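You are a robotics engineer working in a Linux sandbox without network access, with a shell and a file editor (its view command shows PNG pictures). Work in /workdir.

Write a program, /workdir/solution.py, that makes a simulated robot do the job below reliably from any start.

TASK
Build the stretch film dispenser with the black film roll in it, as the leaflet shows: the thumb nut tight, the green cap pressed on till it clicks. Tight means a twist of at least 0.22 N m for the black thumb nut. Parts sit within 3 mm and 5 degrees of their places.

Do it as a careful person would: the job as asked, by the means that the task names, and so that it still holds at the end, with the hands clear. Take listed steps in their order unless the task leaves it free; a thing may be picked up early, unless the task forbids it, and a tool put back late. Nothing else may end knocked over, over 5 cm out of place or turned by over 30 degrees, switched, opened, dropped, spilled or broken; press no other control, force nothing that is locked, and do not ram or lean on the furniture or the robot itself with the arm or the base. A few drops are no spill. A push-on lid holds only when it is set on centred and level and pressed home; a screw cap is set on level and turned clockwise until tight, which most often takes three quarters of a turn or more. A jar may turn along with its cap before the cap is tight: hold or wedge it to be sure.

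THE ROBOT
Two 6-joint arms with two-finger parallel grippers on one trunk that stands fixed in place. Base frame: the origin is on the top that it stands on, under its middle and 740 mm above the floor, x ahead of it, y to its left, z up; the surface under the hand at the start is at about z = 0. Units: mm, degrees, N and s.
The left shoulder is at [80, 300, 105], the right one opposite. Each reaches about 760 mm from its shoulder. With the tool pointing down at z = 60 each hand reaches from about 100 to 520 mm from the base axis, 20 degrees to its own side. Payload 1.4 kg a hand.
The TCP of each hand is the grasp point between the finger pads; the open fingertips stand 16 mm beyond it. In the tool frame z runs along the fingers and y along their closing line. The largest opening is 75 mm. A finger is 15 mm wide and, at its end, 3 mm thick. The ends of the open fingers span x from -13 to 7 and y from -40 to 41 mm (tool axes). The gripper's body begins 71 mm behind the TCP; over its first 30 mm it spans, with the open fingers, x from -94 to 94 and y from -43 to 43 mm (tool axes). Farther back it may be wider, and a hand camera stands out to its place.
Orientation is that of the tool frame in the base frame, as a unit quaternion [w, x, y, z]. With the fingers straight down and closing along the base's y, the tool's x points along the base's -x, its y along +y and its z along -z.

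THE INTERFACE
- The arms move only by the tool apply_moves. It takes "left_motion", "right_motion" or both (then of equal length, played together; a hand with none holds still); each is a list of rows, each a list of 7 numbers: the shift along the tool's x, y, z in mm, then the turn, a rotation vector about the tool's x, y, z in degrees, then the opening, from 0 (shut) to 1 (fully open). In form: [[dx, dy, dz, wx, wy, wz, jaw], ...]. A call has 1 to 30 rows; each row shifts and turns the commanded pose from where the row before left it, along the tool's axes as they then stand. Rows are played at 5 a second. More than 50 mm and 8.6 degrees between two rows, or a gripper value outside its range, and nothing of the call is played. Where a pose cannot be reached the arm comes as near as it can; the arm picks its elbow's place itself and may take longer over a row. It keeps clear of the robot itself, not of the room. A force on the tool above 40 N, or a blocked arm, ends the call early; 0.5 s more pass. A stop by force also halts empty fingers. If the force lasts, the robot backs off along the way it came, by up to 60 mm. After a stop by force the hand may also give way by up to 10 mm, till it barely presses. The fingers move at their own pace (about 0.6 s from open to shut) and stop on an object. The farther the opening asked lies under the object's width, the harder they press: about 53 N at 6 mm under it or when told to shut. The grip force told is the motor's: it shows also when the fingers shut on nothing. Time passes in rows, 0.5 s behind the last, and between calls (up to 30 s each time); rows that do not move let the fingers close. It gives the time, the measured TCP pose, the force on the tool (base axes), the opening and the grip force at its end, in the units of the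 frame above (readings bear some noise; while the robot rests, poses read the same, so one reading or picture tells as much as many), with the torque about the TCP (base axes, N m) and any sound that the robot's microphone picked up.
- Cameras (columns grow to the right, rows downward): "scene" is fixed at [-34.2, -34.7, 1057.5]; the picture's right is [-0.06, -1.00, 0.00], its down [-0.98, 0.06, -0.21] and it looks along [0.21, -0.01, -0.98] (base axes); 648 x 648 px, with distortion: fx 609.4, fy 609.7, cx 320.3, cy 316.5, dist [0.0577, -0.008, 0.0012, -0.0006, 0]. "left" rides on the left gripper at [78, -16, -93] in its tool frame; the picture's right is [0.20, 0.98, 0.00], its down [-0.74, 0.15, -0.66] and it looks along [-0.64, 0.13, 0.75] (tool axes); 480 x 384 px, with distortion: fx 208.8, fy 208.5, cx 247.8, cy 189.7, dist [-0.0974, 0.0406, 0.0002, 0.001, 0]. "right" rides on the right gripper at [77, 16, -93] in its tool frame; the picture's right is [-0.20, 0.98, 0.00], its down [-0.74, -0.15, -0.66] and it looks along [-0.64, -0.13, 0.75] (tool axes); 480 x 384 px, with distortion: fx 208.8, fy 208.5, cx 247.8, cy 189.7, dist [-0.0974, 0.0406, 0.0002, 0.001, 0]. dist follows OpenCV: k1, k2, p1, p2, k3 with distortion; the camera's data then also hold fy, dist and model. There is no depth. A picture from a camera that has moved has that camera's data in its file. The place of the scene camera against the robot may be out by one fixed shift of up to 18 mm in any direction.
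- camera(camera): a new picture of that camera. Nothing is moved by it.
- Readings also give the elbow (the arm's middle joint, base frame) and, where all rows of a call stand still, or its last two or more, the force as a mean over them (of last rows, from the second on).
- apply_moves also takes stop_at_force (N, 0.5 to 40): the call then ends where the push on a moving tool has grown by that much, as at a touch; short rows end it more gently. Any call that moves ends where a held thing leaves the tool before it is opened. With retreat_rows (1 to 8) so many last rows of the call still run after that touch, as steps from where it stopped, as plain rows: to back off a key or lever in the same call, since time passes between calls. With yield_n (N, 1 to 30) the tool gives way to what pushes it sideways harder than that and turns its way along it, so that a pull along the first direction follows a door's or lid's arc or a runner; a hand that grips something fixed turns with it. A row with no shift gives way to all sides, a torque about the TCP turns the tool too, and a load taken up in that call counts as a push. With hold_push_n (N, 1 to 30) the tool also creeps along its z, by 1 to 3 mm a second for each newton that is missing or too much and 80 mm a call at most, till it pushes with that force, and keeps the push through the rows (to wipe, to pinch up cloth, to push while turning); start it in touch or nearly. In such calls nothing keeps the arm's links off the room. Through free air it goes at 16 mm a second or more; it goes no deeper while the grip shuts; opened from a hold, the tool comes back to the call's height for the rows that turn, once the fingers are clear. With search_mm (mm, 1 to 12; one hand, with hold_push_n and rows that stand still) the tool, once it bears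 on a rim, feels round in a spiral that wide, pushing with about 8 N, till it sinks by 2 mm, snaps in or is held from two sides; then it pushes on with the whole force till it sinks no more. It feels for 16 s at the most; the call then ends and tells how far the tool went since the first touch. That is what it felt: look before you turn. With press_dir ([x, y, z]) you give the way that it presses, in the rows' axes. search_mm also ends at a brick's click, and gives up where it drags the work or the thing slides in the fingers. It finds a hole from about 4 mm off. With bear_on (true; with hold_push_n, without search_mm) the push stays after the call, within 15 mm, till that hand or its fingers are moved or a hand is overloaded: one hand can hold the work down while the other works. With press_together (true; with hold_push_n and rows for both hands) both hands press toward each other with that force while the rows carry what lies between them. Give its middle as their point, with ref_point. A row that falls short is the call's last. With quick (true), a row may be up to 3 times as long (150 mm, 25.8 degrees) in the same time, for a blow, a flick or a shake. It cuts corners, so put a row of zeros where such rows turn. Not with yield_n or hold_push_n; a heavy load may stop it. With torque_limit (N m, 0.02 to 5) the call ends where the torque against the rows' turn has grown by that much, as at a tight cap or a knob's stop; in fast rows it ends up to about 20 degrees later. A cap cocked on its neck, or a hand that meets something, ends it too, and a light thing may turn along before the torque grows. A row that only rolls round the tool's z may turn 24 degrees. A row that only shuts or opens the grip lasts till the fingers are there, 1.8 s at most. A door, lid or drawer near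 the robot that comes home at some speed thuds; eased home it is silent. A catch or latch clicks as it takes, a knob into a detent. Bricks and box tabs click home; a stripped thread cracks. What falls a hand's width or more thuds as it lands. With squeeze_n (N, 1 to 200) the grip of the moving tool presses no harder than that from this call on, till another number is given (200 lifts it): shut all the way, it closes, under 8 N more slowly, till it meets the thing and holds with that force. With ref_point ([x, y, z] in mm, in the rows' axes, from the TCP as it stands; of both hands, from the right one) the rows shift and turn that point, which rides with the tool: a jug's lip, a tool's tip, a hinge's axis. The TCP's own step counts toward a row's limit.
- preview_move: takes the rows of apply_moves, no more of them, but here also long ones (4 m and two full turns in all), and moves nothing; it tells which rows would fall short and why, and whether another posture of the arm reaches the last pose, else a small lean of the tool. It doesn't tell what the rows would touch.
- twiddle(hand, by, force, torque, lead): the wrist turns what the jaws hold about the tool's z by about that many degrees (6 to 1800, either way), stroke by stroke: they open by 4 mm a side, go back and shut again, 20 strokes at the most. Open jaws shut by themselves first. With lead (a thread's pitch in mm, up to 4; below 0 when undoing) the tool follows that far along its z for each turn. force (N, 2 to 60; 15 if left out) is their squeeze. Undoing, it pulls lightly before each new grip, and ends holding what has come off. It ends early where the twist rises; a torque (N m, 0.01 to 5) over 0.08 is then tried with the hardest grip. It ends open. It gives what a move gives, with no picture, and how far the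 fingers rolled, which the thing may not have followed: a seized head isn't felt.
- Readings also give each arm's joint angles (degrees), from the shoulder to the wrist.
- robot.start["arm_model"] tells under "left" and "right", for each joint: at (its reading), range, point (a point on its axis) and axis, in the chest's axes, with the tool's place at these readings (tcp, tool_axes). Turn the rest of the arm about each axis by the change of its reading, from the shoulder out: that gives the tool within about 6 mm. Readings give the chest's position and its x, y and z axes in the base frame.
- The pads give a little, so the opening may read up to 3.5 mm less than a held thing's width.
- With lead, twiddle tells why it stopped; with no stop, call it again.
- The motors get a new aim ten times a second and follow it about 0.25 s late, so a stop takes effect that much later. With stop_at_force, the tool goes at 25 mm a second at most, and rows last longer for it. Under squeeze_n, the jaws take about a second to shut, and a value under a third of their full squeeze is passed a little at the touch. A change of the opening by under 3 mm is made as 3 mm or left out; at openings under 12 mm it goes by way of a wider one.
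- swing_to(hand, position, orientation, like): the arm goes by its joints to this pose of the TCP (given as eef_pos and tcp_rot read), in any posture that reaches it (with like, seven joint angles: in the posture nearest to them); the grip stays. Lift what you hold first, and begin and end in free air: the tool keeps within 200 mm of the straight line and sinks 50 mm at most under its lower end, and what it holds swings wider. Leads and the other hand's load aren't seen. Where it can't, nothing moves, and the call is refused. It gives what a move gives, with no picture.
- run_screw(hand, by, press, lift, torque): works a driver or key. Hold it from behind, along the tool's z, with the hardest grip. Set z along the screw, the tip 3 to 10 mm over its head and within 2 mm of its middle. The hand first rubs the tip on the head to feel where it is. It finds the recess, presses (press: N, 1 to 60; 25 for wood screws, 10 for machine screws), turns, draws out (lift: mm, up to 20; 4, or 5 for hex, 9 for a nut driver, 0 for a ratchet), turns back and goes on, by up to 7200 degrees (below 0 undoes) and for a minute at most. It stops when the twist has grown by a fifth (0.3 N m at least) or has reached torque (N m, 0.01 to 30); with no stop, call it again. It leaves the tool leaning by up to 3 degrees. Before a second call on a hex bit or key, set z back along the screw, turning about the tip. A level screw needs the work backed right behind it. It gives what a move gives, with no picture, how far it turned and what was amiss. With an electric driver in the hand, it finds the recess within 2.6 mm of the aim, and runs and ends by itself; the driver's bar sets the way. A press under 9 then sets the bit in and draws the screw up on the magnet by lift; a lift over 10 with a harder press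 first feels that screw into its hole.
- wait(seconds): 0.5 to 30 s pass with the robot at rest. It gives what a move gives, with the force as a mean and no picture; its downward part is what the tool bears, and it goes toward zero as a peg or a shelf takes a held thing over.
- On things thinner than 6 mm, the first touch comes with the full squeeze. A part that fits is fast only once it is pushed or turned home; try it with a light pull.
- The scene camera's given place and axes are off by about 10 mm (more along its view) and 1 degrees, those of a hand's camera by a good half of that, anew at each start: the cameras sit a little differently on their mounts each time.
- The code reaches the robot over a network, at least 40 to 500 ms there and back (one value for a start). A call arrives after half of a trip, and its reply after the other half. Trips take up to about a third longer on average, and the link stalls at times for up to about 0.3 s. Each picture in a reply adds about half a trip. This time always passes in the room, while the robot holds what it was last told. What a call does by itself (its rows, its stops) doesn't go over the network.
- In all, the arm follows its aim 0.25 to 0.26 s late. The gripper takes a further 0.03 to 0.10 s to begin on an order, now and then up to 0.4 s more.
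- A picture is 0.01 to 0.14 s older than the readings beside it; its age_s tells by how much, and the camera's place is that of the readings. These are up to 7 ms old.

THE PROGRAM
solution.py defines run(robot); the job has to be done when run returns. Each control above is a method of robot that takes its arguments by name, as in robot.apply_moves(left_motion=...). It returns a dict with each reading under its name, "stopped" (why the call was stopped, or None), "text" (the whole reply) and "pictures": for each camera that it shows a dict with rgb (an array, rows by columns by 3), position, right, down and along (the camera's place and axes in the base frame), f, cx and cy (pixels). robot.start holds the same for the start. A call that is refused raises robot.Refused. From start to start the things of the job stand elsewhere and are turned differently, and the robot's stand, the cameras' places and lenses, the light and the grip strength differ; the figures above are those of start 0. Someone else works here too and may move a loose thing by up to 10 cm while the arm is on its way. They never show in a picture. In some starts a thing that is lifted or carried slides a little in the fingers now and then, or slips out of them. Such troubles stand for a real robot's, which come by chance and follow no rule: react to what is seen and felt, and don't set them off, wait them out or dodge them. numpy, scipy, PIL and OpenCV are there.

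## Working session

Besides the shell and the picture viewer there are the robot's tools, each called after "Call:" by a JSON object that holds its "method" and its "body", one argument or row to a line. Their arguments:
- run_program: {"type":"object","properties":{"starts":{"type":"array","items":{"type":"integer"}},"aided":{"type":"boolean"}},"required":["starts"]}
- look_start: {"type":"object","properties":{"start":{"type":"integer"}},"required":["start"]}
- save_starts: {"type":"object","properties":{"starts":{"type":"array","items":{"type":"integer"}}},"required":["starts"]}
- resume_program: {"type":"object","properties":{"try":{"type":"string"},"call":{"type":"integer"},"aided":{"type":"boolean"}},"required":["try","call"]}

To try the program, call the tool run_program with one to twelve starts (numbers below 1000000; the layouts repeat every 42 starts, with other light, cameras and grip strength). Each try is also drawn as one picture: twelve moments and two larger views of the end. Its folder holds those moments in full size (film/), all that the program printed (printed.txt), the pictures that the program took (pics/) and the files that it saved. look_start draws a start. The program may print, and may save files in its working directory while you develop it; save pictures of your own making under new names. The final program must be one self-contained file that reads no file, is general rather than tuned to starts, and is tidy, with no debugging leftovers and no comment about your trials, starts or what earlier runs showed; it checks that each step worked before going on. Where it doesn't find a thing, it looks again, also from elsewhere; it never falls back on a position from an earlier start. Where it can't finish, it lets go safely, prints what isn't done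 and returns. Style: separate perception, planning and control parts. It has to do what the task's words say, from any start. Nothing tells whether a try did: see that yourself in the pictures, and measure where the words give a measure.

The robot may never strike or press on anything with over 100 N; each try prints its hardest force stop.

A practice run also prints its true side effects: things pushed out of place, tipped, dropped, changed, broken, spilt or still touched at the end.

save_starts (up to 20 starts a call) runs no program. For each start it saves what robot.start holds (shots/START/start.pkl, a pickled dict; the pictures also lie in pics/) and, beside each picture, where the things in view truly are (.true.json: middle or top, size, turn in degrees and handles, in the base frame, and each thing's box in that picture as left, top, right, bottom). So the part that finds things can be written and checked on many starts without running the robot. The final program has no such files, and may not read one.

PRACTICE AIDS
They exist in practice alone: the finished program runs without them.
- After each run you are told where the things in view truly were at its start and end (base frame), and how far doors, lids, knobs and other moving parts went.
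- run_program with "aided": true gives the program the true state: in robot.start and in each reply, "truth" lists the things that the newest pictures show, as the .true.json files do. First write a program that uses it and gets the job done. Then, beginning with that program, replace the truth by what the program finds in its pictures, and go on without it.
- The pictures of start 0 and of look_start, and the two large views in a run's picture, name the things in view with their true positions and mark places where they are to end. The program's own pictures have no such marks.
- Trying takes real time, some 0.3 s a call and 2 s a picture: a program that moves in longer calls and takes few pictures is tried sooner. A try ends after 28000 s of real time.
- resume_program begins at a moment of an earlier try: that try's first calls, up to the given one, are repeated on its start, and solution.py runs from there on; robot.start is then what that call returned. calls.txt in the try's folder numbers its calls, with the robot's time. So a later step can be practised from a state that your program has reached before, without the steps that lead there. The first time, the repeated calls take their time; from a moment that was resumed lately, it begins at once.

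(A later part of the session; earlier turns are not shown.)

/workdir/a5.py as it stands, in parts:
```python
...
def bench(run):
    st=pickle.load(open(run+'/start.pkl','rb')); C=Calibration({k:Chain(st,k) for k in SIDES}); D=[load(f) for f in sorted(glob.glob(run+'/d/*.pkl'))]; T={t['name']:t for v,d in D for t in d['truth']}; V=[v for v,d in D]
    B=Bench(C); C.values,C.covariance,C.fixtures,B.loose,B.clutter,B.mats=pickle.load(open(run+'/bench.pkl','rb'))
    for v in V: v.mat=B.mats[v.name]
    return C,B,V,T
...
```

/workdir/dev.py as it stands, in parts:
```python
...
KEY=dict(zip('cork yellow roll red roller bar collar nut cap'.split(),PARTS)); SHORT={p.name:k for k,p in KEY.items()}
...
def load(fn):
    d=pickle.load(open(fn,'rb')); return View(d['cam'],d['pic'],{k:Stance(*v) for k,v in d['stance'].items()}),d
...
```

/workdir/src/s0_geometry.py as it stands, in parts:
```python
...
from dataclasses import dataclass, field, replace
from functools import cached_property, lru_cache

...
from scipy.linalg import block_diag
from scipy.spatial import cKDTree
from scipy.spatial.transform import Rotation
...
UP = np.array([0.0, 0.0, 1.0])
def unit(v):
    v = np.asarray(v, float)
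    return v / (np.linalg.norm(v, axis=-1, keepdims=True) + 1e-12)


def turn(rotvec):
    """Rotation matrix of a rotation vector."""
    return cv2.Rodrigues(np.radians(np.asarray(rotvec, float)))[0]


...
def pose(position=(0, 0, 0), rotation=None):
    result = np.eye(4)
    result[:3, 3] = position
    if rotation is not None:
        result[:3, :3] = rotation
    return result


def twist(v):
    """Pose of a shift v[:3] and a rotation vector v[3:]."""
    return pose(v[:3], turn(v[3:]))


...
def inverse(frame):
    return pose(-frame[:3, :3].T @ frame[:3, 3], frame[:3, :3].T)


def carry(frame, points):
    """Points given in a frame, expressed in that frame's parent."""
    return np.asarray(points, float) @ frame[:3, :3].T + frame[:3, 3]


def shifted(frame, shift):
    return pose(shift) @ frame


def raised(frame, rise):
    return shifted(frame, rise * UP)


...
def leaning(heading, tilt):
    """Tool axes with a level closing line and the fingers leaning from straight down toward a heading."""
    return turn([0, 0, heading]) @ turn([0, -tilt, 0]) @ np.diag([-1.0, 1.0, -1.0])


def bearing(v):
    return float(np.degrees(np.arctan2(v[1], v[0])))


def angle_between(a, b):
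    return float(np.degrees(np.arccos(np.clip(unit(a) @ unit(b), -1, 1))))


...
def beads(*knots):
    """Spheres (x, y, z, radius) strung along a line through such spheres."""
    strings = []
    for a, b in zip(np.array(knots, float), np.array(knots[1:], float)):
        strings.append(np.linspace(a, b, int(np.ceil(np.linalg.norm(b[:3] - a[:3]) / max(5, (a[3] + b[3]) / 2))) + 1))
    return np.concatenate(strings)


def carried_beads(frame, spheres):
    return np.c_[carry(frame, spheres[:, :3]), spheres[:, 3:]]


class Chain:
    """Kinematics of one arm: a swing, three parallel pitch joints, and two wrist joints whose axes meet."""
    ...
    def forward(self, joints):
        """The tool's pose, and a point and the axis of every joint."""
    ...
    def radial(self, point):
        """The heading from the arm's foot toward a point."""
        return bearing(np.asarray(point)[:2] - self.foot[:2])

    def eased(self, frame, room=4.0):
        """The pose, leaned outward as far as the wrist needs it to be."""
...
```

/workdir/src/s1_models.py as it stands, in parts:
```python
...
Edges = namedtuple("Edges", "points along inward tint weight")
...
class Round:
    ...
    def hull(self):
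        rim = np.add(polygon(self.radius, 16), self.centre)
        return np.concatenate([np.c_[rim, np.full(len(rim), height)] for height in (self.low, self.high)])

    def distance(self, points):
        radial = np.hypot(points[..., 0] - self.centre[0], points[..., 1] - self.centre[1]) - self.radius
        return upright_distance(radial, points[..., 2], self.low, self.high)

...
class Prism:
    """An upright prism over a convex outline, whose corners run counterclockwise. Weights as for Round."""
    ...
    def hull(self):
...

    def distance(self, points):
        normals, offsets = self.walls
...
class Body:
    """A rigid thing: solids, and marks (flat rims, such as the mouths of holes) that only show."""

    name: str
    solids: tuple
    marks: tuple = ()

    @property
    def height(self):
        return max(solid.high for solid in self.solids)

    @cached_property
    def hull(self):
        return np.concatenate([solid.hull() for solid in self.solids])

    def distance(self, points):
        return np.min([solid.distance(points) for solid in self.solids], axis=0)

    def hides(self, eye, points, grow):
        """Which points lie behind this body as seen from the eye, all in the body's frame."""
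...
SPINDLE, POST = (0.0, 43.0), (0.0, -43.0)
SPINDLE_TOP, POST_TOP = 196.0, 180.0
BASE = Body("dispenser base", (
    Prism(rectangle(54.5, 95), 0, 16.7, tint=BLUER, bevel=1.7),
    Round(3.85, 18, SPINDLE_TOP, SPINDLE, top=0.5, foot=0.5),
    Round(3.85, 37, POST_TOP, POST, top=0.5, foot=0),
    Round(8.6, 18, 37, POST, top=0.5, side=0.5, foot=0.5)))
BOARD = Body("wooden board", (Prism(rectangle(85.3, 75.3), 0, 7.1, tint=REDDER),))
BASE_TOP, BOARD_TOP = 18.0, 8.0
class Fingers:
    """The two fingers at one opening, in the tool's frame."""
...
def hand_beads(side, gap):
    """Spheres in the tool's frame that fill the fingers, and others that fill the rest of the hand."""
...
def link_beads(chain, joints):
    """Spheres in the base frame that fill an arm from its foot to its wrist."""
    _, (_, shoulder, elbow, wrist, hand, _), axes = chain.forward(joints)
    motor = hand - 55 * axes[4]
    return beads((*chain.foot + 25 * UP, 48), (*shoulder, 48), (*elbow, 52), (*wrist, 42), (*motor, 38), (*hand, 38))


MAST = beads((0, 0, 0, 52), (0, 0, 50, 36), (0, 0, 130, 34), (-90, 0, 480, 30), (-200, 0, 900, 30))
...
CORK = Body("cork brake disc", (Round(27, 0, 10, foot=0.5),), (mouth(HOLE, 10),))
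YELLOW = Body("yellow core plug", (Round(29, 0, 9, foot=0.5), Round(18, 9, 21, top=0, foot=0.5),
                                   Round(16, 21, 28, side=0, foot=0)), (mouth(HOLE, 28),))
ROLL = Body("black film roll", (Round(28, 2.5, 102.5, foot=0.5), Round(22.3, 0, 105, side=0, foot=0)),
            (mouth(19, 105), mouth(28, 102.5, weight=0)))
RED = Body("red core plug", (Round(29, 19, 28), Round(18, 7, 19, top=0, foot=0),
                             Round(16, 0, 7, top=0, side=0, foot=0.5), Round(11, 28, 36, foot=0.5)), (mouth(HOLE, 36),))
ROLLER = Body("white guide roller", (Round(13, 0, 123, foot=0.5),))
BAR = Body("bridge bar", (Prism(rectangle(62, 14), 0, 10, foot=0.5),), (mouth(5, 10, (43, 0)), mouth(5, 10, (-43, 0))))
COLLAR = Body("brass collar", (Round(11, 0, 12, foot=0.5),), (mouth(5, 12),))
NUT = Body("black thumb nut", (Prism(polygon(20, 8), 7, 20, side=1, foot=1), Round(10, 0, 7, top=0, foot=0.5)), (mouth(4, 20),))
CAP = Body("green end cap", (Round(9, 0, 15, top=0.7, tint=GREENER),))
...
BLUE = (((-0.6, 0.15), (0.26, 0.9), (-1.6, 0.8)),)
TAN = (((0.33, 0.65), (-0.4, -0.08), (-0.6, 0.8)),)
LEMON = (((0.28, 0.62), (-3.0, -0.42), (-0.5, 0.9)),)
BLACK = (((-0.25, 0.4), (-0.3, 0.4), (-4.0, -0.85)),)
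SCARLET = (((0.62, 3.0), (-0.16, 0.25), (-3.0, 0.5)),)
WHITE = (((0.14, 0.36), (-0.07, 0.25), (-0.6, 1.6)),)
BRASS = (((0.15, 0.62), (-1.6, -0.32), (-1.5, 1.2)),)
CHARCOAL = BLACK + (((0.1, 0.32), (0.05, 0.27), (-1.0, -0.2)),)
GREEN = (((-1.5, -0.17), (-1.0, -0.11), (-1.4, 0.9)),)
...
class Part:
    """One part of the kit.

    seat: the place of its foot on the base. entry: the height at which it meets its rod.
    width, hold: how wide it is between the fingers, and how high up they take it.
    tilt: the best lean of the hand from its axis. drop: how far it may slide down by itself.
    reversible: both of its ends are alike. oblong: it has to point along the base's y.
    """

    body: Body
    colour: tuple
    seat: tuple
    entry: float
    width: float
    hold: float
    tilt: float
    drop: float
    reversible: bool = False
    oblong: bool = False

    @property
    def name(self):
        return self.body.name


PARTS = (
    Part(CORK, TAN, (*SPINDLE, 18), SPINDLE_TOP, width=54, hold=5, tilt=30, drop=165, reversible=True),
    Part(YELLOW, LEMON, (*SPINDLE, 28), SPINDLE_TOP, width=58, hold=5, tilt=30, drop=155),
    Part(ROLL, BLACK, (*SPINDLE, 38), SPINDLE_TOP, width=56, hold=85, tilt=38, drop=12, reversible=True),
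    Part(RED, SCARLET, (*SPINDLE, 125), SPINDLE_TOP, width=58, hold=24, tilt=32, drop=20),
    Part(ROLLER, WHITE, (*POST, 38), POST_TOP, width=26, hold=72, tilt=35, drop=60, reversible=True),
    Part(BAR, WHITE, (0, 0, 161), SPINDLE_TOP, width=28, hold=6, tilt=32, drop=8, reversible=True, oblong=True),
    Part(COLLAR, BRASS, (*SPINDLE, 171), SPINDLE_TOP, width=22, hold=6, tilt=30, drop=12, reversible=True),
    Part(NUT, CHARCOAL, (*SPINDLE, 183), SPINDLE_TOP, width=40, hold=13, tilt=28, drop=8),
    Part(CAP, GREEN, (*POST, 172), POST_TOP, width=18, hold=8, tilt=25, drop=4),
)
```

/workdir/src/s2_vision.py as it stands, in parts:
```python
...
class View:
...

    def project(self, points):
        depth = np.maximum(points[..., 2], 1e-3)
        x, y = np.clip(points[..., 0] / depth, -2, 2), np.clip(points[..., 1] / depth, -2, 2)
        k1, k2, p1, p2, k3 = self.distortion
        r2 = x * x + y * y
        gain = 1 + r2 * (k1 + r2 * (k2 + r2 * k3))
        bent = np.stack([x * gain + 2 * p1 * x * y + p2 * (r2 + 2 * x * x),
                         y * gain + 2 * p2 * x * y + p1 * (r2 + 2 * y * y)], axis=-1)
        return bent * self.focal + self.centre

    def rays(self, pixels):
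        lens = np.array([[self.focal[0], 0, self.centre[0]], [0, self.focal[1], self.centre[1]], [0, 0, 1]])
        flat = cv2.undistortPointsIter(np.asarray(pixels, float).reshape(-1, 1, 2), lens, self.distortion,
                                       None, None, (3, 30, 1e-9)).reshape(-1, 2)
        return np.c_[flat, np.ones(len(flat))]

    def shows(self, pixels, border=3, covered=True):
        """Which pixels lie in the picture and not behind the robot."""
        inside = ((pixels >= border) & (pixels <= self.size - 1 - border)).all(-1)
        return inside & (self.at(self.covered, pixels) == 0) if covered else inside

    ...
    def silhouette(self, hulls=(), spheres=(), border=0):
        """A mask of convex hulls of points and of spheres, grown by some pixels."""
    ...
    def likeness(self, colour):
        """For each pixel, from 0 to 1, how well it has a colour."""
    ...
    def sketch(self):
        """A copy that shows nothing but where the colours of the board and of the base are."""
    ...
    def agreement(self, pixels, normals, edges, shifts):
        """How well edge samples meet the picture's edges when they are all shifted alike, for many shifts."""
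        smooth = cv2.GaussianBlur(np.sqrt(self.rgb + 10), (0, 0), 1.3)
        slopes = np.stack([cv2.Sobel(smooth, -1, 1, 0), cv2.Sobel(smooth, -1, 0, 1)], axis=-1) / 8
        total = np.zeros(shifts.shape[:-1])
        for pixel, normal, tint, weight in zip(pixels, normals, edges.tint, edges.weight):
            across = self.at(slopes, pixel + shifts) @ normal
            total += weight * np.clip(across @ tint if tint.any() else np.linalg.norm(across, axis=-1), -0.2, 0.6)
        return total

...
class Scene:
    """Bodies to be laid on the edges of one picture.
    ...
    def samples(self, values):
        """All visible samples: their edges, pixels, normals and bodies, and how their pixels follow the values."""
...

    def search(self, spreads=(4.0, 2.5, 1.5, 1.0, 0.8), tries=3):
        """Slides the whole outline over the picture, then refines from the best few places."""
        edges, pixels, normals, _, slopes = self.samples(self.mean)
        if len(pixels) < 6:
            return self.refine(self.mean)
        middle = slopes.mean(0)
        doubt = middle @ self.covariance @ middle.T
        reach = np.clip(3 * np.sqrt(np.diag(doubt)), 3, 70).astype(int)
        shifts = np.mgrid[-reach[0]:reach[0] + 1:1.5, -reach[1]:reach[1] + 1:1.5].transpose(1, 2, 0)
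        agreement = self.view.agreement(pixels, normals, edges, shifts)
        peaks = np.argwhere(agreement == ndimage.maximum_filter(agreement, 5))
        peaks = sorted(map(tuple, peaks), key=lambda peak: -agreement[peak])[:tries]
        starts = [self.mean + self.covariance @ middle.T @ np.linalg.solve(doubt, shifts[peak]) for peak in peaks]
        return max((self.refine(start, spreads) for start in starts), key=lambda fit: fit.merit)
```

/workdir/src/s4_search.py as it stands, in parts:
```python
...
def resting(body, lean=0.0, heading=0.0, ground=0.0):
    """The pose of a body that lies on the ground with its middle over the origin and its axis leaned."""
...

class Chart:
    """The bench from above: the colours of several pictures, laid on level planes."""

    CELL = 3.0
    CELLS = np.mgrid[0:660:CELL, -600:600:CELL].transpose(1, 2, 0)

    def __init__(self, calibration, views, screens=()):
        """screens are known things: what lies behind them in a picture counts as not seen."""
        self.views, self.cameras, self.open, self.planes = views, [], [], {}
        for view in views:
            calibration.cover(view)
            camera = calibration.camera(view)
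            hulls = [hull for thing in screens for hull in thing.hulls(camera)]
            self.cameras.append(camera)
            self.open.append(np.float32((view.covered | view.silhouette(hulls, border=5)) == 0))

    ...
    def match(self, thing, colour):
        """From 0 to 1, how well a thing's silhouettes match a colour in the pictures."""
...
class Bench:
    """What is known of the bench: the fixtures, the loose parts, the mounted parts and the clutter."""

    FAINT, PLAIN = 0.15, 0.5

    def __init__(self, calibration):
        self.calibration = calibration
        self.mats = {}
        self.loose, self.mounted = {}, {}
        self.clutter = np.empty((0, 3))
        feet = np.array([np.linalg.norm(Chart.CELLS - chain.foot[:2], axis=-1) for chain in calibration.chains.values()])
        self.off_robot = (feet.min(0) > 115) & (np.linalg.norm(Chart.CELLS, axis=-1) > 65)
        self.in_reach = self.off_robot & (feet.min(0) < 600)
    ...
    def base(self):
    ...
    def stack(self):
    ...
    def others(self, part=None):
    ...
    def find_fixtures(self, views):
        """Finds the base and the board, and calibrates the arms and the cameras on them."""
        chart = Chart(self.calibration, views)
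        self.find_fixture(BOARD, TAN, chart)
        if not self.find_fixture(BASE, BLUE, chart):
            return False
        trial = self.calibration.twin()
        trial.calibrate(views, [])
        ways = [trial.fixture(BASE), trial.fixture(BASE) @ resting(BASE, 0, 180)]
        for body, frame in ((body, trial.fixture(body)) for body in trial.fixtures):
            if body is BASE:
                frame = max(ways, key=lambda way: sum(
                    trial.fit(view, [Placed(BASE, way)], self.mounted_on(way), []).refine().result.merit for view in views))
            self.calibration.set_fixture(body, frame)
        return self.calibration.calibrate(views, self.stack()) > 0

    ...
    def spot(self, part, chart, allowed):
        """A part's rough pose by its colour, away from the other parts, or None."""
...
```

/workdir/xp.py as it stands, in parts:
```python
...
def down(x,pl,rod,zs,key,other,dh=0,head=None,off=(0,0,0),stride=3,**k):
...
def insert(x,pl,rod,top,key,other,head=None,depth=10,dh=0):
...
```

```bash
cd /workdir; cat > src/s3_calibration.py <<'E'
from s2_vision import *  # BUILD: drop

# ======================================================================================
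# Perception: where the hands, the cameras and the fixtures truly are
# ======================================================================================

SIDES = ("left", "right")


@dataclass(eq=False)
class Placed:
    """A body at a pose.

    Each column of doubt is one standard deviation of that pose, as a twist in the body's own frame.
    support tells, from 0 to 1, how well the pictures bear the pose out.
    """

    body: Body
    frame: np.ndarray
    doubt: np.ndarray = field(default_factory=lambda: np.zeros((6, 0)))
    support: float = 0.0

    @property
    def position(self):
        return self.frame[:3, 3]

    @property
    def axis(self):
        return self.frame[:3, 2]

    @property
    def middle(self):
        return carry(self.frame, (0, 0, self.body.height / 2))

    @property
    def lean(self):
        return angle_between(self.axis, UP)

    def doubted(self, shifts, turns):
        """The thing with these doubts: shifts along the base's axes, and turns about them through its middle."""
        lever = -self.body.height / 2 * UP
        columns = [np.r_[shift * axis, 0, 0, 0] for axis, shift in zip(self.frame[:3, :3], shifts) if shift]
        columns += [angle * np.r_[np.cross(np.radians(axis), lever), axis]
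                    for axis, angle in zip(self.frame[:3, :3], turns) if angle]
        return replace(self, doubt=np.array(columns).T)

    def flipped(self):
        return replace(self, frame=self.frame @ twist([0, 0, self.body.height, 180, 0, 0]))

    def aside(self, places):
        """How far places on the bench lie outside the thing's outline."""
        outline = cv2.convexHull(np.float32(np.round(carry(self.frame, self.body.hull)[:, :2], 2)))[:, 0]
        return Prism(outline, -1e6, 1e6).distance(np.insert(np.asarray(places, float)[..., :2], 2, 0, axis=-1))

    def hulls(self, camera, items=None):
        """The corners of the body's solids, or of other items of it, in a camera's frame."""
        frame = inverse(camera) @ self.frame
        return [carry(frame, item.hull()) for item in (self.body.solids if items is None else items)]


class Calibration:
    """A Kalman filter over the errors of the arms and cameras and over the places of the two fixtures.

    An arm's errors are an offset of each joint, the sag of the three pitch joints and a shift of its foot.
    """

    ARM = [1.5, 1.5, 1.5, 2.5, 2.5, 3.0] + [1.5, 0.8, 0.8] + [2.0, 2.0, 3.0]
    HAND_CAMERA = [4, 4, 7, 0.45, 0.45, 0.45]
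    PRIOR = {"left arm": ARM, "right arm": ARM, "left": HAND_CAMERA, "right": HAND_CAMERA,
             "scene": [14, 14, 18, 0.9, 0.9, 0.9], BASE.name: [15, 15, 4], BOARD.name: [15, 15, 4]}
    TREMOR = [0.9, 0.9, 0.9, 0.2, 0.2, 0.2]
    SEAT_TREMOR = [0.15, 0.15, 0.3, 0.05, 0.05, 0.05]
    HAND_MASS_CENTRE = (-44, 0, -110)

    def __init__(self, chains):
        self.chains = chains
        ends = np.cumsum([len(doubts) for doubts in self.PRIOR.values()])
        self.index = {name: np.arange(end - len(doubts), end) for (name, doubts), end in zip(self.PRIOR.items(), ends)}
        self.values = np.zeros(ends[-1])
        self.covariance = np.diag(np.concatenate(list(self.PRIOR.values())) ** 2.0)
        self.fixtures = {}

    def twin(self):
        twin = copy(self)
        twin.values, twin.covariance, twin.fixtures = self.values.copy(), self.covariance.copy(), dict(self.fixtures)
        return twin

    def arm_error(self, side, joints, values=None):
        """The motion that takes the tool from where it is read to where it is."""
        errors = (self.values if values is None else values)[self.index[side + " arm"]]
        read, points, axes = self.chains[side].forward(joints)
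        arms = carry(read, self.HAND_MASS_CENTRE) - points[1:4]
        levers = (arms[:, 0] * axes[1:4, 1] - arms[:, 1] * axes[1:4, 0]) / 300
        sag = np.r_[0, errors[6:9] * levers, 0, 0]
        return shifted(self.chains[side].forward(joints + errors[:6] + sag)[0], errors[9:]) @ inverse(read)

    def tool(self, side, stance):
        return self.arm_error(side, stance[side].joints) @ stance[side].frame

    def seat(self, name, values=None):
        """How a camera sits askew on its mount."""
        return twist((self.values if values is None else values)[self.index[name]])

    def camera(self, view, values=None):
        told = view.told @ self.seat(view.name, values)
        return self.arm_error(view.name, view.stance[view.name].joints, values) @ told if view.name in SIDES else told

    def fixture(self, body, values=None):
        x, y, yaw = (self.values if values is None else values)[self.index[body.name]]
        return self.fixtures[body] @ twist([x, y, 0, 0, 0, yaw])

    def set_fixture(self, body, frame):
        """Starts a fixture's estimate afresh."""
        rows = self.index[body.name]
        self.fixtures[body] = frame
        self.values[rows] = self.covariance[rows] = self.covariance[:, rows] = 0
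        self.loosen(body, self.PRIOR[body.name])

    def loosen(self, body, doubts):
        """Allows for a fixture having been shifted and turned."""
        rows = self.index[body.name]
        self.covariance[rows, rows] += np.square(doubts)

    def cover(self, view, depth=np.inf):
        """Marks where the robot hides things in a picture. Of another hand, fingers beyond a depth hide nothing."""
        world, hulls, spheres = inverse(self.camera(view)), [], [MAST]
        for side, stance in view.stance.items():
            tool = self.tool(side, view.stance)
            fingers = [carry(world @ tool, hull) for hull in Fingers(stance.gap).hulls()]
            spheres += link_beads(self.chains[side], stance.joints)
            if side != view.name:
                fingers = [hull for hull in fingers if 60 < hull[:, 2].mean() < depth]
                spheres.append(carried_beads(tool, hand_beads(side, round(stance.gap))[1]))
            hulls += fingers
        view.covered = view.silhouette(hulls, carried_beads(world, np.concatenate(spheres) + (0, 0, 0, 6)), 3)

    def fit(self, view, things=(), blockers=(), fixtures=None, fingers=False, on_base=False):
        """Sets up the fit of things, fixtures and fingers to one picture. on_base: the things go with the base."""
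        fixtures = list(self.fixtures if fixtures is None else fixtures)
        return PictureFit(self, view, list(things), list(blockers), fixtures, fingers, on_base)

    def calibrate(self, views, blockers):
        """Learns from pictures of the fixtures, the most telling first, and tells how many it could use."""
        def plain(view):
            return (view.likeness(BLUE) + view.likeness(TAN)).sum() / view.focal[0] ** 2

        pending = sorted(views, key=lambda view: (view.name in SIDES, -plain(view)))
        for least in (0.7, 0.55):
            for view in list(pending):
                self.cover(view)
                fit = self.fit(view, blockers=blockers, fingers=view.open_handed).search_by_colour()
                share, count = fit.support(*fit.fixtures)
                if share > least and count > 30:
                    self.adopt(fit)
                    pending.remove(view)
        return len(views) - len(pending)

    def adopt(self, fitted):
        """Takes over what a fit tells about the robot and the fixtures."""
        known, count = fitted.known, len(fitted.known)
        before = self.covariance[np.ix_(known, known)]
        gain = np.linalg.solve(before, self.covariance[known]).T
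        self.values += gain @ (fitted.result.values[:count] - self.values[known])
        self.covariance -= gain @ (before - fitted.result.covariance[:count, :count]) @ gain.T


class PictureFit:
    """The fit of one picture. Its unknowns are some of the calibration's, a tremor, and the things' poses."""

    def __init__(self, calibration, view, things, blockers, fixtures, fingers, on_base):
        self.calibration, self.view, self.things, self.fixtures = calibration, view, things, fixtures
        self.blockers = blockers + [Placed(body, calibration.fixture(body))
                                    for body in calibration.fixtures if body not in fixtures]
        self.fingers = [Fingers(view.stance[view.name].gap)] if fingers else []
        self.anchor = calibration.fixture(BASE) if on_base else None
        names = [view.name] + [side + " arm" for side in SIDES if side == view.name] + [body.name for body in fixtures]
        self.known = np.concatenate([calibration.index[name] for name in names])
        ends = len(self.known) + 12 + np.cumsum([0] + [thing.doubt.shape[1] for thing in things])
        self.own = [np.arange(first, end) for first, end in zip(ends, ends[1:])]
        doubts = np.r_[calibration.TREMOR, calibration.SEAT_TREMOR, np.ones(ends[-1] - ends[0])]
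        self.mean = np.r_[calibration.values[self.known], np.zeros(len(doubts))]
        self.covariance = block_diag(calibration.covariance[np.ix_(self.known, self.known)], np.diag(doubts ** 2))
        self.result = None

    def place(self, values):
        """The poses of the things, the fixtures, the fingers and the blockers in the camera's frame."""
        calibration, view = self.calibration, self.view
        state, tremor = calibration.values.copy(), values[len(self.known):]
        state[self.known] = values[:len(self.known)]
        world = carrier = inverse(calibration.camera(view, state) @ twist(tremor[:6]))
        if self.anchor is not None:
            carrier = world @ calibration.fixture(BASE, state) @ inverse(self.anchor)
        seated = view.told @ calibration.seat(view.name, state) @ twist(tremor[6:12])
        return ([carrier @ thing.frame @ twist(thing.doubt @ values[own]) for thing, own in zip(self.things, self.own)]
                + [world @ calibration.fixture(body, state) for body in self.fixtures]
                + [inverse(seated) @ view.stance[view.name].frame for _ in self.fingers]
                + [carrier @ thing.frame for thing in self.blockers])

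    def scene(self, view):
        fitted = [thing.body for thing in self.things] + self.fixtures + self.fingers
        return Scene(view, fitted, [thing.body for thing in self.blockers], self.place, self.mean, self.covariance)

    def search(self, **options):
        self.result = self.scene(self.view).search(len(self.things) or None, **options)
        return self

    def refine(self):
        self.result = self.scene(self.view).refine(self.mean)
        return self

    def search_by_colour(self):
        """Lays the fixtures on their colours first, which works from far off, and then on their edges."""
        rough = self.scene(self.view.sketch()).search(None, spreads=(12.0, 8.0, 5.0, 3.0, 2.0), tries=2)
        self.result = self.scene(self.view).refine(rough.values, (3.0, 2.0, 1.5, 1.0, 0.8))
        return self

    def found(self):
        """The first thing as fitted: set against the base if it goes with that, else against the camera."""
        frames, own, result = self.place(self.result.values), self.own[0], self.result
        camera = self.calibration.camera(self.view)
        if self.anchor is not None:
            camera = self.calibration.fixture(BASE) @ inverse(frames[len(self.things) + self.fixtures.index(BASE)])
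        doubt = self.things[0].doubt @ np.linalg.cholesky(result.covariance[np.ix_(own, own)])
        return Placed(self.things[0].body, camera @ frames[0], doubt, result.met[0] / max(result.count[0], 8))

    def support(self, *fixtures):
        """The share and the number of some fixtures' edge samples that met an edge."""
        rows = [len(self.things) + self.fixtures.index(body) for body in fixtures]
        met = self.result.met[rows].sum()
        return met / max(self.result.count[rows].sum(), 1), met
E
python3 - <<'E'
s=open('/workdir/src/s2_vision.py').read()
s=s.replace('''    def search(self, spreads=(4.0, 2.5, 1.5, 1.0, 0.8), tries=3):
        """Slides the whole outline over the picture, then refines from the best few places."""
        edges, pixels, normals, _, slopes = self.samples(self.mean)
''','''    def search(self, leading, spreads=(4.0, 2.5, 1.5, 1.0, 0.8), tries=3):
        """Slides the outline of the leading bodies, or of all, over the picture and refines from the best places."""
        edges, pixels, normals, owner, slopes = self.samples(self.mean)
        slid = owner < (leading or len(self.bodies))
        edges, pixels, normals, slopes = Edges(*(column[slid] for column in edges)), pixels[slid], normals[slid], slopes[slid]
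''')
s=s.replace('''    def project(self, points):''','''    @property
    def open_handed(self):
        return self.name in self.stance and self.stance[self.name].gap > 70

    def project(self, points):''')
a=s.index('    def rays(self'); b=s.index('    def shows(')
s=s[:a]+s[b:]
s=s.replace('''        smooth = cv2.GaussianBlur(np.sqrt(self.rgb + 10), (0, 0), 1.3)
        slopes = np.stack([cv2.Sobel(smooth, -1, 1, 0), cv2.Sobel(smooth, -1, 0, 1)], axis=-1) / 8
''','''        smooth = cv2.GaussianBlur(np.sqrt(self.rgb + 10), (0, 0), 1.3)
        slopes = np.stack([cv2.Sobel(smooth, -1, 1, 0), cv2.Sobel(smooth, -1, 0, 1)], axis=-1) / 8
''')
open('/workdir/src/s2_vision.py','w').write(s)

s=open('/workdir/src/s1_models.py').read()
s=s.replace('''    """Spheres in the base frame that fill an arm from its foot to its wrist."""''','''    """Spheres in the base frame that fill an arm from its foot to its elbow, and others from there to its hand."""''')
s=s.replace('''    return beads((*chain.foot + 25 * UP, 48), (*shoulder, 48), (*elbow, 52), (*wrist, 42), (*motor, 38), (*hand, 38))''','''    return (beads((*chain.foot + 25 * UP, 48), (*shoulder, 46), (*elbow, 46)),
            beads((*elbow, 52), (*wrist, 42), (*motor, 38), (*hand, 38)))''')
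s=s.replace("entry: the height at which it meets its rod.","entries: the heights at which it has to go over something.").replace("    entry: float\n","    entries: tuple\n")
a=s.index('PARTS = (')
s=s[:a]+'''PARTS = (
    Part(CORK, TAN, (*SPINDLE, 18), (SPINDLE_TOP,), width=54, hold=5, tilt=30, drop=165, reversible=True),
    Part(YELLOW, LEMON, (*SPINDLE, 28), (SPINDLE_TOP,), width=58, hold=5, tilt=30, drop=155),
    Part(ROLL, BLACK, (*SPINDLE, 38), (SPINDLE_TOP, 56), width=56, hold=85, tilt=38, drop=8, reversible=True),
    Part(RED, SCARLET, (*SPINDLE, 125), (SPINDLE_TOP,), width=58, hold=24, tilt=32, drop=20),
    Part(ROLLER, WHITE, (*POST, 38), (POST_TOP,), width=26, hold=72, tilt=35, drop=60, reversible=True),
    Part(BAR, WHITE, (0, 0, 161), (SPINDLE_TOP, POST_TOP), width=28, hold=6, tilt=32, drop=8, reversible=True,
         oblong=True),
    Part(COLLAR, BRASS, (*SPINDLE, 171), (SPINDLE_TOP,), width=22, hold=6, tilt=30, drop=12, reversible=True),
    Part(NUT, CHARCOAL, (*SPINDLE, 189), (SPINDLE_TOP,), width=40, hold=13, tilt=28, drop=2),
    Part(CAP, GREEN, (*POST, 172), (POST_TOP,), width=18, hold=9, tilt=25, drop=3),
)
NUT_HOME, PITCH, CAP_HEIGHT = 183.0, 1.25, 17.0
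'''
s=s.replace("    seat: the place of its foot on the base.","    seat: where its foot comes to rest on the base.")
open('/workdir/src/s1_models.py','w').write(s)

s=open('/workdir/src/s4_search.py').read()
s=s.replace("return self.calibration.calibrate(views, self.stack()) > 0","return self.calibration.calibrate(views, self.stack()) >= 2")
s+='''
    def ground(self, place):
        """The height of what lies under a place."""
        tops = {BASE: BASE_TOP, BOARD: BOARD_TOP}
        return max([0.0] + [tops[thing.body] for thing in self.fixtures() if thing.aside(place) < 0])

    def fitted(self, chart, part, trials, **options):
        """The best of the fits to a picture that start from some poses of a part. Its support weighs edges and colour."""
        view, best = chart.views[0], (-np.inf, None, None)
        for trial in trials:
            fit = self.calibration.fit(view, [trial], self.others(part), **options).search(tries=2)
            thing = fit.found()
            thing.support = np.sqrt(thing.support * chart.match(thing, part.colour))
            best = max(best, (thing.support + 0.002 * fit.result.merit, thing, fit), key=lambda entry: entry[0])
        return best[1:]

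    def examine(self, view, part, guess, doubt):
        """A loose part's pose in a close picture, or None. It is sought at the guess first, then in all its rests."""
        chart = Chart(self.calibration, [view], self.stack())
        loose = (doubt, doubt, 0.5), (0, 0, 8)
        if guess.lean > 5:
            loose = (doubt, doubt, 1.5), (6, 6, 6)
        thing, fit = self.fitted(chart, part, [trial.doubted(*loose) for trial in spun(guess)], fixtures=[])
        if thing.support < self.SURE:
            rough = self.spot(part, chart, np.linalg.norm(Chart.CELLS - guess.middle[:2], axis=-1) < 130)
            if rough:
                other, other_fit = self.fitted(chart, part, self.rests(part, rough), fixtures=[])
                if other.support > thing.support + 0.04:
                    thing, fit = other, other_fit
        if thing.support < self.PLAIN:
            return None
        if thing.support > self.SURE and thing.lean < 1:
            self.calibration.adopt(fit)
            thing = replace(fit.found(), support=thing.support)
        self.loose[part] = thing.flipped() if part.reversible and thing.lean > 90 else thing
        return self.loose[part]

    def rests(self, part, rough):
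        """Poses in which a part might rest at about a place: as seen, leaning, lying, or upside down."""
        rests = [trial.doubted((5, 5, 1), (0, 0, 8)) for trial in spun(rough)]
        rests.append(rough.doubted((5, 5, 2), (8, 8, 8)))
        shift = (*rough.middle[:2], 0)
        turns = [(180, 0), (90, 0), (90, 45), (90, 90), (90, 135)]
        turns += [(lean, heading) for lean in ((45,) if part.reversible else (35, 70, 110)) for heading in range(0, 360, 45)]
        for lean, heading in [] if part.oblong else turns:
            frame = shifted(resting(part.body, lean, heading, self.ground(shift)), shift)
            rests.append(Placed(part.body, frame).doubted((5, 5, 1.5), (12, 12, 12)))
        return rests

    def follow_base(self, view, blockers):
        """Corrects the base's place from a picture, and tells whether that shows it."""
        self.calibration.cover(view)
        for solve in (PictureFit.refine, PictureFit.search_by_colour):
            fit = solve(self.calibration.fit(view, blockers=self.stack() + blockers, on_base=True))
            share, count = fit.support(BASE)
            if share > 0.5 and count > 20:
                self.calibration.adopt(fit)
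                return True
        return False

    def measure(self, views, part, guess):
        """A part's pose against the base from several pictures in turn, or None if none of them shows it."""
        seen = []
        for view in views:
            chart = Chart(self.calibration, [view], depth=carry(inverse(self.calibration.camera(view)), guess.middle)[2])
            trials = [guess] if seen else spun(guess)
            thing, fit = self.fitted(chart, part, trials, fixtures=[BASE], on_base=True)
            before = self.base
            if thing.support > self.HELD:
                self.calibration.adopt(fit)
                guess = replace(thing, frame=self.base @ inverse(before) @ thing.frame)
                seen.append(thing.support)
        return replace(guess, support=max(seen)) if seen else None
'''
s=s.replace("    FAINT, PLAIN = 0.15, 0.5\n","    FAINT, HELD, PLAIN, SURE = 0.15, 0.4, 0.5, 0.75\n")
s=s.replace('''class Chart:''','''def spun(thing):
    """The thing, and for the nut also the other ways that its corners may point."""
    return [replace(thing, frame=thing.frame @ twist([0, 0, 0, 0, 0, angle]))
            for angle in ((0, 15, 30) if thing.body is NUT else (0,))]


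class Chart:''')
s=s.replace("def __init__(self, calibration, views, screens=()):","def __init__(self, calibration, views, screens=(), depth=np.inf):").replace('''            calibration.cover(view)
            camera =''','''            calibration.cover(view, depth)
            camera =''')
open('/workdir/src/s4_search.py','w').write(s)
E
cat > src/s5_planning.py <<'E'
from s4_search import *  # BUILD: drop

# ======================================================================================
# Planning: hand poses and routes that keep clear of everything
# ======================================================================================

FULL_GAP = 75
PAD = np.array([1.5, 0.0, 11.0])
FINGERTIP = np.array([(6.5, 0.0, 16.0), (-5.5, 0.0, 16.0)])
CRUISE = SPINDLE_TOP + 28

# A way to take a part: the tool's pose, its opening, and the part's pose in the tool's frame.
Grasp = namedtuple("Grasp", "cost side frame gap held")
# A way to put a part on: its heading on the base, and the height of its foot when it is let go.
Mounting = namedtuple("Mounting", "cost yaw release")


def other_side(side):
    return SIDES[1 - SIDES.index(side)]


def pinching(point, heading, tilt, at=PAD):
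    """The tool's pose that has a point of the tool at a point of the room."""
    rotation = leaning(heading, tilt)
    return pose(point - rotation @ at, rotation)


def release_gap(part):
    return min(FULL_GAP, round(part.width + 14))


class Space:
    """What a hand has to keep clear of: things, clutter and spheres."""

    def __init__(self, things, clutter, spheres):
        self.things = [(thing.body, inverse(thing.frame), thing.middle,
                        np.linalg.norm(carry(thing.frame, thing.body.hull) - thing.middle, axis=1).max())
                       for thing in things]
        self.clutter = cKDTree(clutter) if len(clutter) else None
        self.spheres = spheres

    def clearance(self, spheres, reach=40.0):
        """The least distance of some spheres from anything, as far as it is under reach."""
        centres, radii = spheres[:, :3], spheres[:, 3]
        least = min(reach, sphere_gap(spheres, self.spheres))
        for body, local, middle, size in self.things:
            near = np.linalg.norm(centres - middle, axis=1) < radii + size + reach
            if near.any():
                least = min(least, (body.distance(carry(local, centres[near])) - radii[near]).min())
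        if self.clutter:
            distances = self.clutter.query(centres, distance_upper_bound=reach + radii.max())[0]
            least = min(least, (distances - radii).min() - 5)
        return least


def sphere_gap(some, others):
    return (cdist(some[:, :3], others[:, :3]) - some[:, 3:] - others[:, 3]).min()


class Planner:
    """Chooses poses by their risk, which is about 1 for a just sufficient margin and 7 for a touch."""

    TOUCH = 7.0

    def __init__(self, chains, bench):
        self.chains, self.bench = chains, bench

    def arm_beads(self, side, frame, gap):
        links = link_beads(self.chains[side], self.chains[side].solve(frame))
        return np.concatenate([*links, *(carried_beads(frame, spheres) for spheres in hand_beads(side, gap))])

    def space(self, part=None, target=None, arms=()):
        """All that is on the bench but for one part, which may be given at a new pose."""
        things, clutter = self.bench.fixtures() + self.bench.others(part), self.bench.clutter
        if target:
            things, clutter = things + [target], clutter[target.aside(clutter) > 9]
        return Space(things, clutter, np.concatenate([MAST, *arms]))

    def risk(self, side, frame, gap, space):
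        chain = self.chains[side]
        joints = chain.solve(frame)
        room = chain.room(joints)
        if room < 2:
            return np.inf
        fingers, hand = (carried_beads(frame, spheres) for spheres in hand_beads(side, gap))
        upper, fore = link_beads(chain, joints)
        around = min(space.clearance(hand), sphere_gap(hand, upper), (hand[:, 2] - hand[:, 3]).min() + 2)
        margins = room / 3, space.clearance(fingers + (0, 0, 4, 0)) / 4, around / 9, space.clearance(fore) / 12
        return np.exp(2 - 2 * np.maximum(margins, -2)).sum()

    def worst(self, side, frames, gap, space):
        worst = 0.0
        for frame in frames:
            worst = max(worst, self.risk(side, frame, gap, space))
            if worst == np.inf:
                break
        return worst

    def above(self, side, frame, rise):
        return self.chains[side].eased(raised(frame, rise))

    def column(self, side, frame, height):
        """Poses straight up from one to a height, leaned as the wrist needs it."""
        rise = max(height - frame[2, 3], 0)
        return [self.above(side, frame, step) for step in np.linspace(0, rise, int(rise / 35) + 2)[1:]]

    def crossing(self, side, start, goal):
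        """Poses from one high pose to another, by even turns of the joints and never below both."""
        chain, lowest = self.chains[side], min(start[2, 3], goal[2, 3])
        first, last = chain.solve(start), chain.solve(goal)
        frames = [chain.forward(joints)[0] for joints in np.linspace(first, last, int(abs(last - first).max() / 14) + 2)]
        return [self.above(side, frame, max(lowest - frame[2, 3], 0)) for frame in frames[1:-1]] + [goal]

    def station(self, side, swing, radius, heading, height=250.0):
        """A high pose to look from. Its angles count toward the other arm."""
        chain, sign = self.chains[side], 1 if side == "right" else -1
        position = chain.foot + radius * turn(sign * swing * UP)[:, 0] + height * UP
        return chain.eased(pose(position, leaning(sign * (swing + heading), 0)), 6)

    def holds(self, part, thing):
        """The tool's poses that could take a part, each with the part's pose the way up that it will have."""
        floor = self.bench.ground(thing.middle) + 2
        for way in (thing, thing.flipped()) if part.reversible else (thing,):
            if way.lean < 15:
                headings = bearing(way.frame[:, 0]) + np.array((0, 180)) if part.oblong else range(0, 360, 15)
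                tilts = part.tilt + np.array((0, 7, -7, -14))
            else:
                headings, tilts = bearing(way.axis) + np.array((0, 180)), range(-30, 45, 6)
            for heading, tilt in product(headings, tilts):
                frame = pinching(carry(way.frame, part.hold * UP), heading, tilt)
                if angle_between(frame[:3, 2], -way.axis) < 80:
                    yield raised(frame, max(0, floor - carry(frame, FINGERTIP)[:, 2].min())), way

    def grasp(self, part, thing, sides=SIDES):
        """The best way to take a part such that it can also be put on, or None."""
        around, at_base, options = self.space(part, thing), self.space(part), []
        for (frame, way), side in product(self.holds(part, thing), sides):
            chain, held = self.chains[side], inverse(frame) @ way.frame
            tilt = np.degrees(np.arctan2(-held[0, 2], -held[2, 2]))
            effort = (0.02 * abs(tilt - part.tilt) + 0.002 * abs(chain.solve(frame)[5])
                      + 0.003 * max(np.linalg.norm(frame[:2, 3] - chain.foot[:2]) - 400, 0))
            for spare, extra in ((18, 0), (10, 0.3)):
                gap = min(FULL_GAP, round(part.width + spare))
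                options.append(Grasp(effort + extra + self.risk(side, frame, gap, around), side, frame, gap, held))
        best, known = Grasp(np.inf, *[None] * 4), {}
        for option in sorted(options, key=lambda option: option.cost):
            if option.cost >= best.cost:
                break
            key = option.side, *np.round(option.held[:3, 2], 1)
            if key not in known:
                known[key] = self.mounting(option.side, part, option.held, at_base, thorough=False).cost
            way_up = [self.above(option.side, option.frame, 15)] + self.column(option.side, option.frame, CRUISE)
            cost = option.cost + known[key] + 0.5 * self.worst(option.side, way_up, option.gap, around)
            best = min(best, option._replace(cost=cost), key=lambda grasp: grasp.cost)
        return best if best.cost < np.inf else None

    def over_seat(self, part, held, yaw, height):
        """The tool's pose that holds a part upright over its seat, with its foot at a height."""
        return self.bench.base @ twist([*part.seat[:2], height, 0, 0, yaw]) @ inverse(held)

    def mounting(self, side, part, held, space, thorough=True):
        """The best heading for putting a held part on, and how far down the hand can bring it."""
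        best, gap, seat = Mounting(np.inf, None, None), release_gap(part), part.seat[2]
        for yaw in (90, -90) if part.oblong else range(0, 360, 10 if thorough else 15):
            release = seat + part.drop
            heights = [CRUISE - 6, *np.linspace(part.entries[0], release, int((part.entries[0] - release) / 30) + 2)]
            frames = [self.over_seat(part, held, yaw, height) for height in heights]
            cost = self.worst(side, frames, gap, space) + 0.004 * abs(self.chains[side].solve(frames[1])[5])
            while thorough and cost < best.cost and release > seat:
                lower = max(release - 6, seat)
                if self.risk(side, self.over_seat(part, held, yaw, lower), gap, space) > cost + 1:
                    break
                release = lower
            best = min(best, Mounting(cost + 0.004 * thorough * (release - seat), yaw, release), key=lambda way: way.cost)
        return best

    def lookout(self, side, point, busy, gap, part):
        """A pose from which a free hand sees a point across the busy hand, which goes through some poses; or None."""
        space = self.space(part, arms=[self.arm_beads(other_side(side), frame, gap) + (0, 0, 0, 12) for frame in busy])
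        facing = unit(busy[0][:3, 0] * (1, 1, 0))
        options = []
        for swing, back, height in product(range(-45, 46, 15), (175, 205, 235), (240, 270)):
            heading = self.chains[side].radial(point) + swing
            along = turn(heading * UP)[:, 0]
            frame = pose((*(point - back * along)[:2], height), leaning(heading, 42))
            cost = (along @ facing) ** 2 + 0.003 * (back + height + abs(swing)) - 1.2
            options.append((cost + self.risk(side, frame, FULL_GAP, space), frame))
        cost, frame = min(options, key=lambda option: option[0])
        return frame if cost < self.TOUCH else None

    def stroke(self, side, part, point, gap):
        """The tilt and the headings, clockwise, of the longest safe turn of the hand about a point; with its cost."""
        space, best = self.space(part), (np.inf, None, None)
        for tilt in (28, 35):
            headings = self.chains[side].radial(point) + np.arange(66, -67, -6)
            risks = np.array([self.risk(side, pinching(point, heading, tilt), gap, space) for heading in headings])
            runs, count = ndimage.label(risks < 2)
            for run in range(1, count + 1):
                chosen = runs == run
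                best = min(best, (risks[chosen].mean() - 0.2 * chosen.sum(), tilt, headings[chosen]), key=lambda b: b[0])
        return best

    def pressing(self, side, part, point):
        """The best pose for pressing on a point from above with shut fingers; with its cost."""
        space, options = self.space(part), []
        for swing, tilt in product(range(-60, 61, 15), (20, 26)):
            frame = pinching(point, self.chains[side].radial(point) + swing, tilt, FINGERTIP.mean(0))
            cost = self.worst(side, [frame, raised(frame, 20)], 0, space) + 0.01 * abs(swing) + 0.05 * (tilt - 20)
            options.append((cost, frame))
        return min(options, key=lambda option: option[0])
E
sed -i 's/^from scipy.spatial import cKDTree/from scipy.spatial import cKDTree\nfrom scipy.spatial.distance import cdist/; s/^from functools import cached_property, lru_cache/from functools import cached_property, lru_cache\nfrom itertools import product/' src/s0_geometry.py
cat > a7.py <<'E'
from dev import *
from multiprocessing import Pool
def truth(n):
    T={}
    for f in glob.glob(f'shots/{n}/pics/000_*.true.json'):
        for t in json.load(open(f))['things']: T[t['name'] if t['name'] in SHORT else t['name']+str(t['centre'])]=t
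    return T
def go(n):
    st=pickle.load(open(f'shots/{n}/start.pkl','rb')); C=Calibration({k:Chain(st,k) for k in SIDES}); B=Bench(C); T=truth(n); r=T[ROLLER.name]['centre']; b=np.array([r[0]-83,r[1]+260,0.]); b[:2]=np.round(b[:2]/5)*5
    C.set_fixture(BASE,pose(b)); C.set_fixture(BOARD,pose(b+[25,-215,0])); P=Planner(C.chains,B); cl=[]
    for x,y,rad,h in [(90,275,27,85),(140,355,27,85),(40,355,27,85),(-25,285,13,18),(-45,355,13,18)]:
        cl+=[(b[0]+x+i,b[1]+y+j,z) for i in range(-27,28,6) for j in range(-27,28,6) for z in range(6,h+12,12) if np.hypot(i,j)<rad]
    cl+=[(b[0]+268+i,b[1]+j,z) for i in range(0,60,6) for j in range(-170,170,6) for z in range(6,160,12)]; B.clutter=np.array(cl)
    for p in PARTS:
        t=T.get(p.name)
        if t: c=np.array(t['centre'],float); B.loose[p]=Placed(p.body,pose(c*(1,1,0))@resting(p.body,t['tilt'] if t['tilt']>10 else 0,t['yaw']+(90*(t['tilt']>10)),max(0,t['foot_top_z'][0])))
    out=f'{n:2d}'; t0=time.time()
    for k,p in KEY.items():
        if p not in B.loose: continue
        g=P.grasp(p,B.loose[p])
        if g is None: out+=f' {k}:NONE'; continue
        m=P.mounting(g.side,p,g.held,P.space(p)); busy=[P.over_seat(p,g.held,m.yaw,h) for h in (CRUISE,p.entries[0],m.release)]
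        lo=P.lookout(other_side(g.side),carry(B.base,p.seat),busy,release_gap(p),p); tilt=np.degrees(np.arctan2(-g.held[0,2],-g.held[2,2]))
        out+=f' {k}:{g.side[0]}{tilt:.0f},{g.cost:.1f}'+('!!' if g.cost>6 else '')+(f'+{m.release-p.seat[2]:.0f}' if m.release>p.seat[2] else '')+('X' if lo is None else '')
        del B.loose[p]; B.mounted[p]=twist([*p.seat,0,0,90])
        if k=='nut': s=[P.stroke(sd,p,carry(B.base,(0,43,200)),54) for sd in SIDES]; out+='[%s]'%','.join(str(0 if x[2] is None else 6*len(x[2])) for x in s)
    print(out,'%.0fs'%(time.time()-t0),flush=True)
if __name__=='__main__': Pool(2).map(go,[int(a) for a in sys.argv[1:]] or range(40),1)
E
export OMP_NUM_THREADS=1 OPENBLAS_NUM_THREADS=1; time python3 a7.py 0 1 10 26 33 38 31 15
```

```text
 1 cork:l30,0.2+105 yellow:l30,0.3+95 roll:l38,0.5 red:r32,0.5 roller:r35,0.2 bar:r32,0.7 collar:r30,0.7 nut:r35,0.5[138,114] cap:r25,0.2 6s
 0 cork:r30,0.1+105 yellow:l30,0.5+95 roll:l38,0.4 red:r32,0.4 roller:r35,0.2 bar:r32,0.6 collar:r37,0.5 nut:l28,0.2[138,114] cap:l32,6.0!! 7s
10 cork:l30,0.2+105 yellow:l30,0.3+95 roll:l38,0.4 red:l32,0.4 roller:r42,0.3 bar:r39,0.5 collar:l30,0.5 nut:NONE cap:l25,0.3 6s
26 cork:l30,0.4+105 yellow:l30,0.2+95 roll:l38,0.4 red:r32,0.4 roller:r35,0.2 bar:r32,0.7 collar:r-54,2.5+6X nut:r28,0.2[138,114] cap:r25,0.2 7s
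33 cork:l30,0.1+105 yellow:l30,0.2+95 roll:l45,0.4 red:l39,0.7 roller:r35,0.2 bar:r32,0.7 collar:r49,1.8+6 nut:r28,0.3[126,126] cap:r25,0.8 6s
38 cork:l37,1.2+93 yellow:r30,0.4+95 roll:l38,0.4 red:l32,0.3 roller:r35,0.3 bar:r32,0.6 collar:l30,0.1 nut:r35,0.4[126,102] cap:l25,0.7 7s
31 cork:l30,0.4+105 yellow:r30,0.3+95 roll:l45,0.4 red:l32,0.3 roller:r35,0.3 bar:r32,0.8 collar:r30,0.2 nut:r28,0.1[114,126] cap:r25,0.3 5s
15 cork:l30,1.1+105 yellow:l30,0.2+95 roll:l45,0.5 red:l32,0.6 roller:r35,0.2 bar:r32,0.7 collar:l30,0.3 nut:r28,0.2[138,114] cap:r25,0.4 5s
real	0m27.372s
user	0m49.303s
sys	0m0.151s
```

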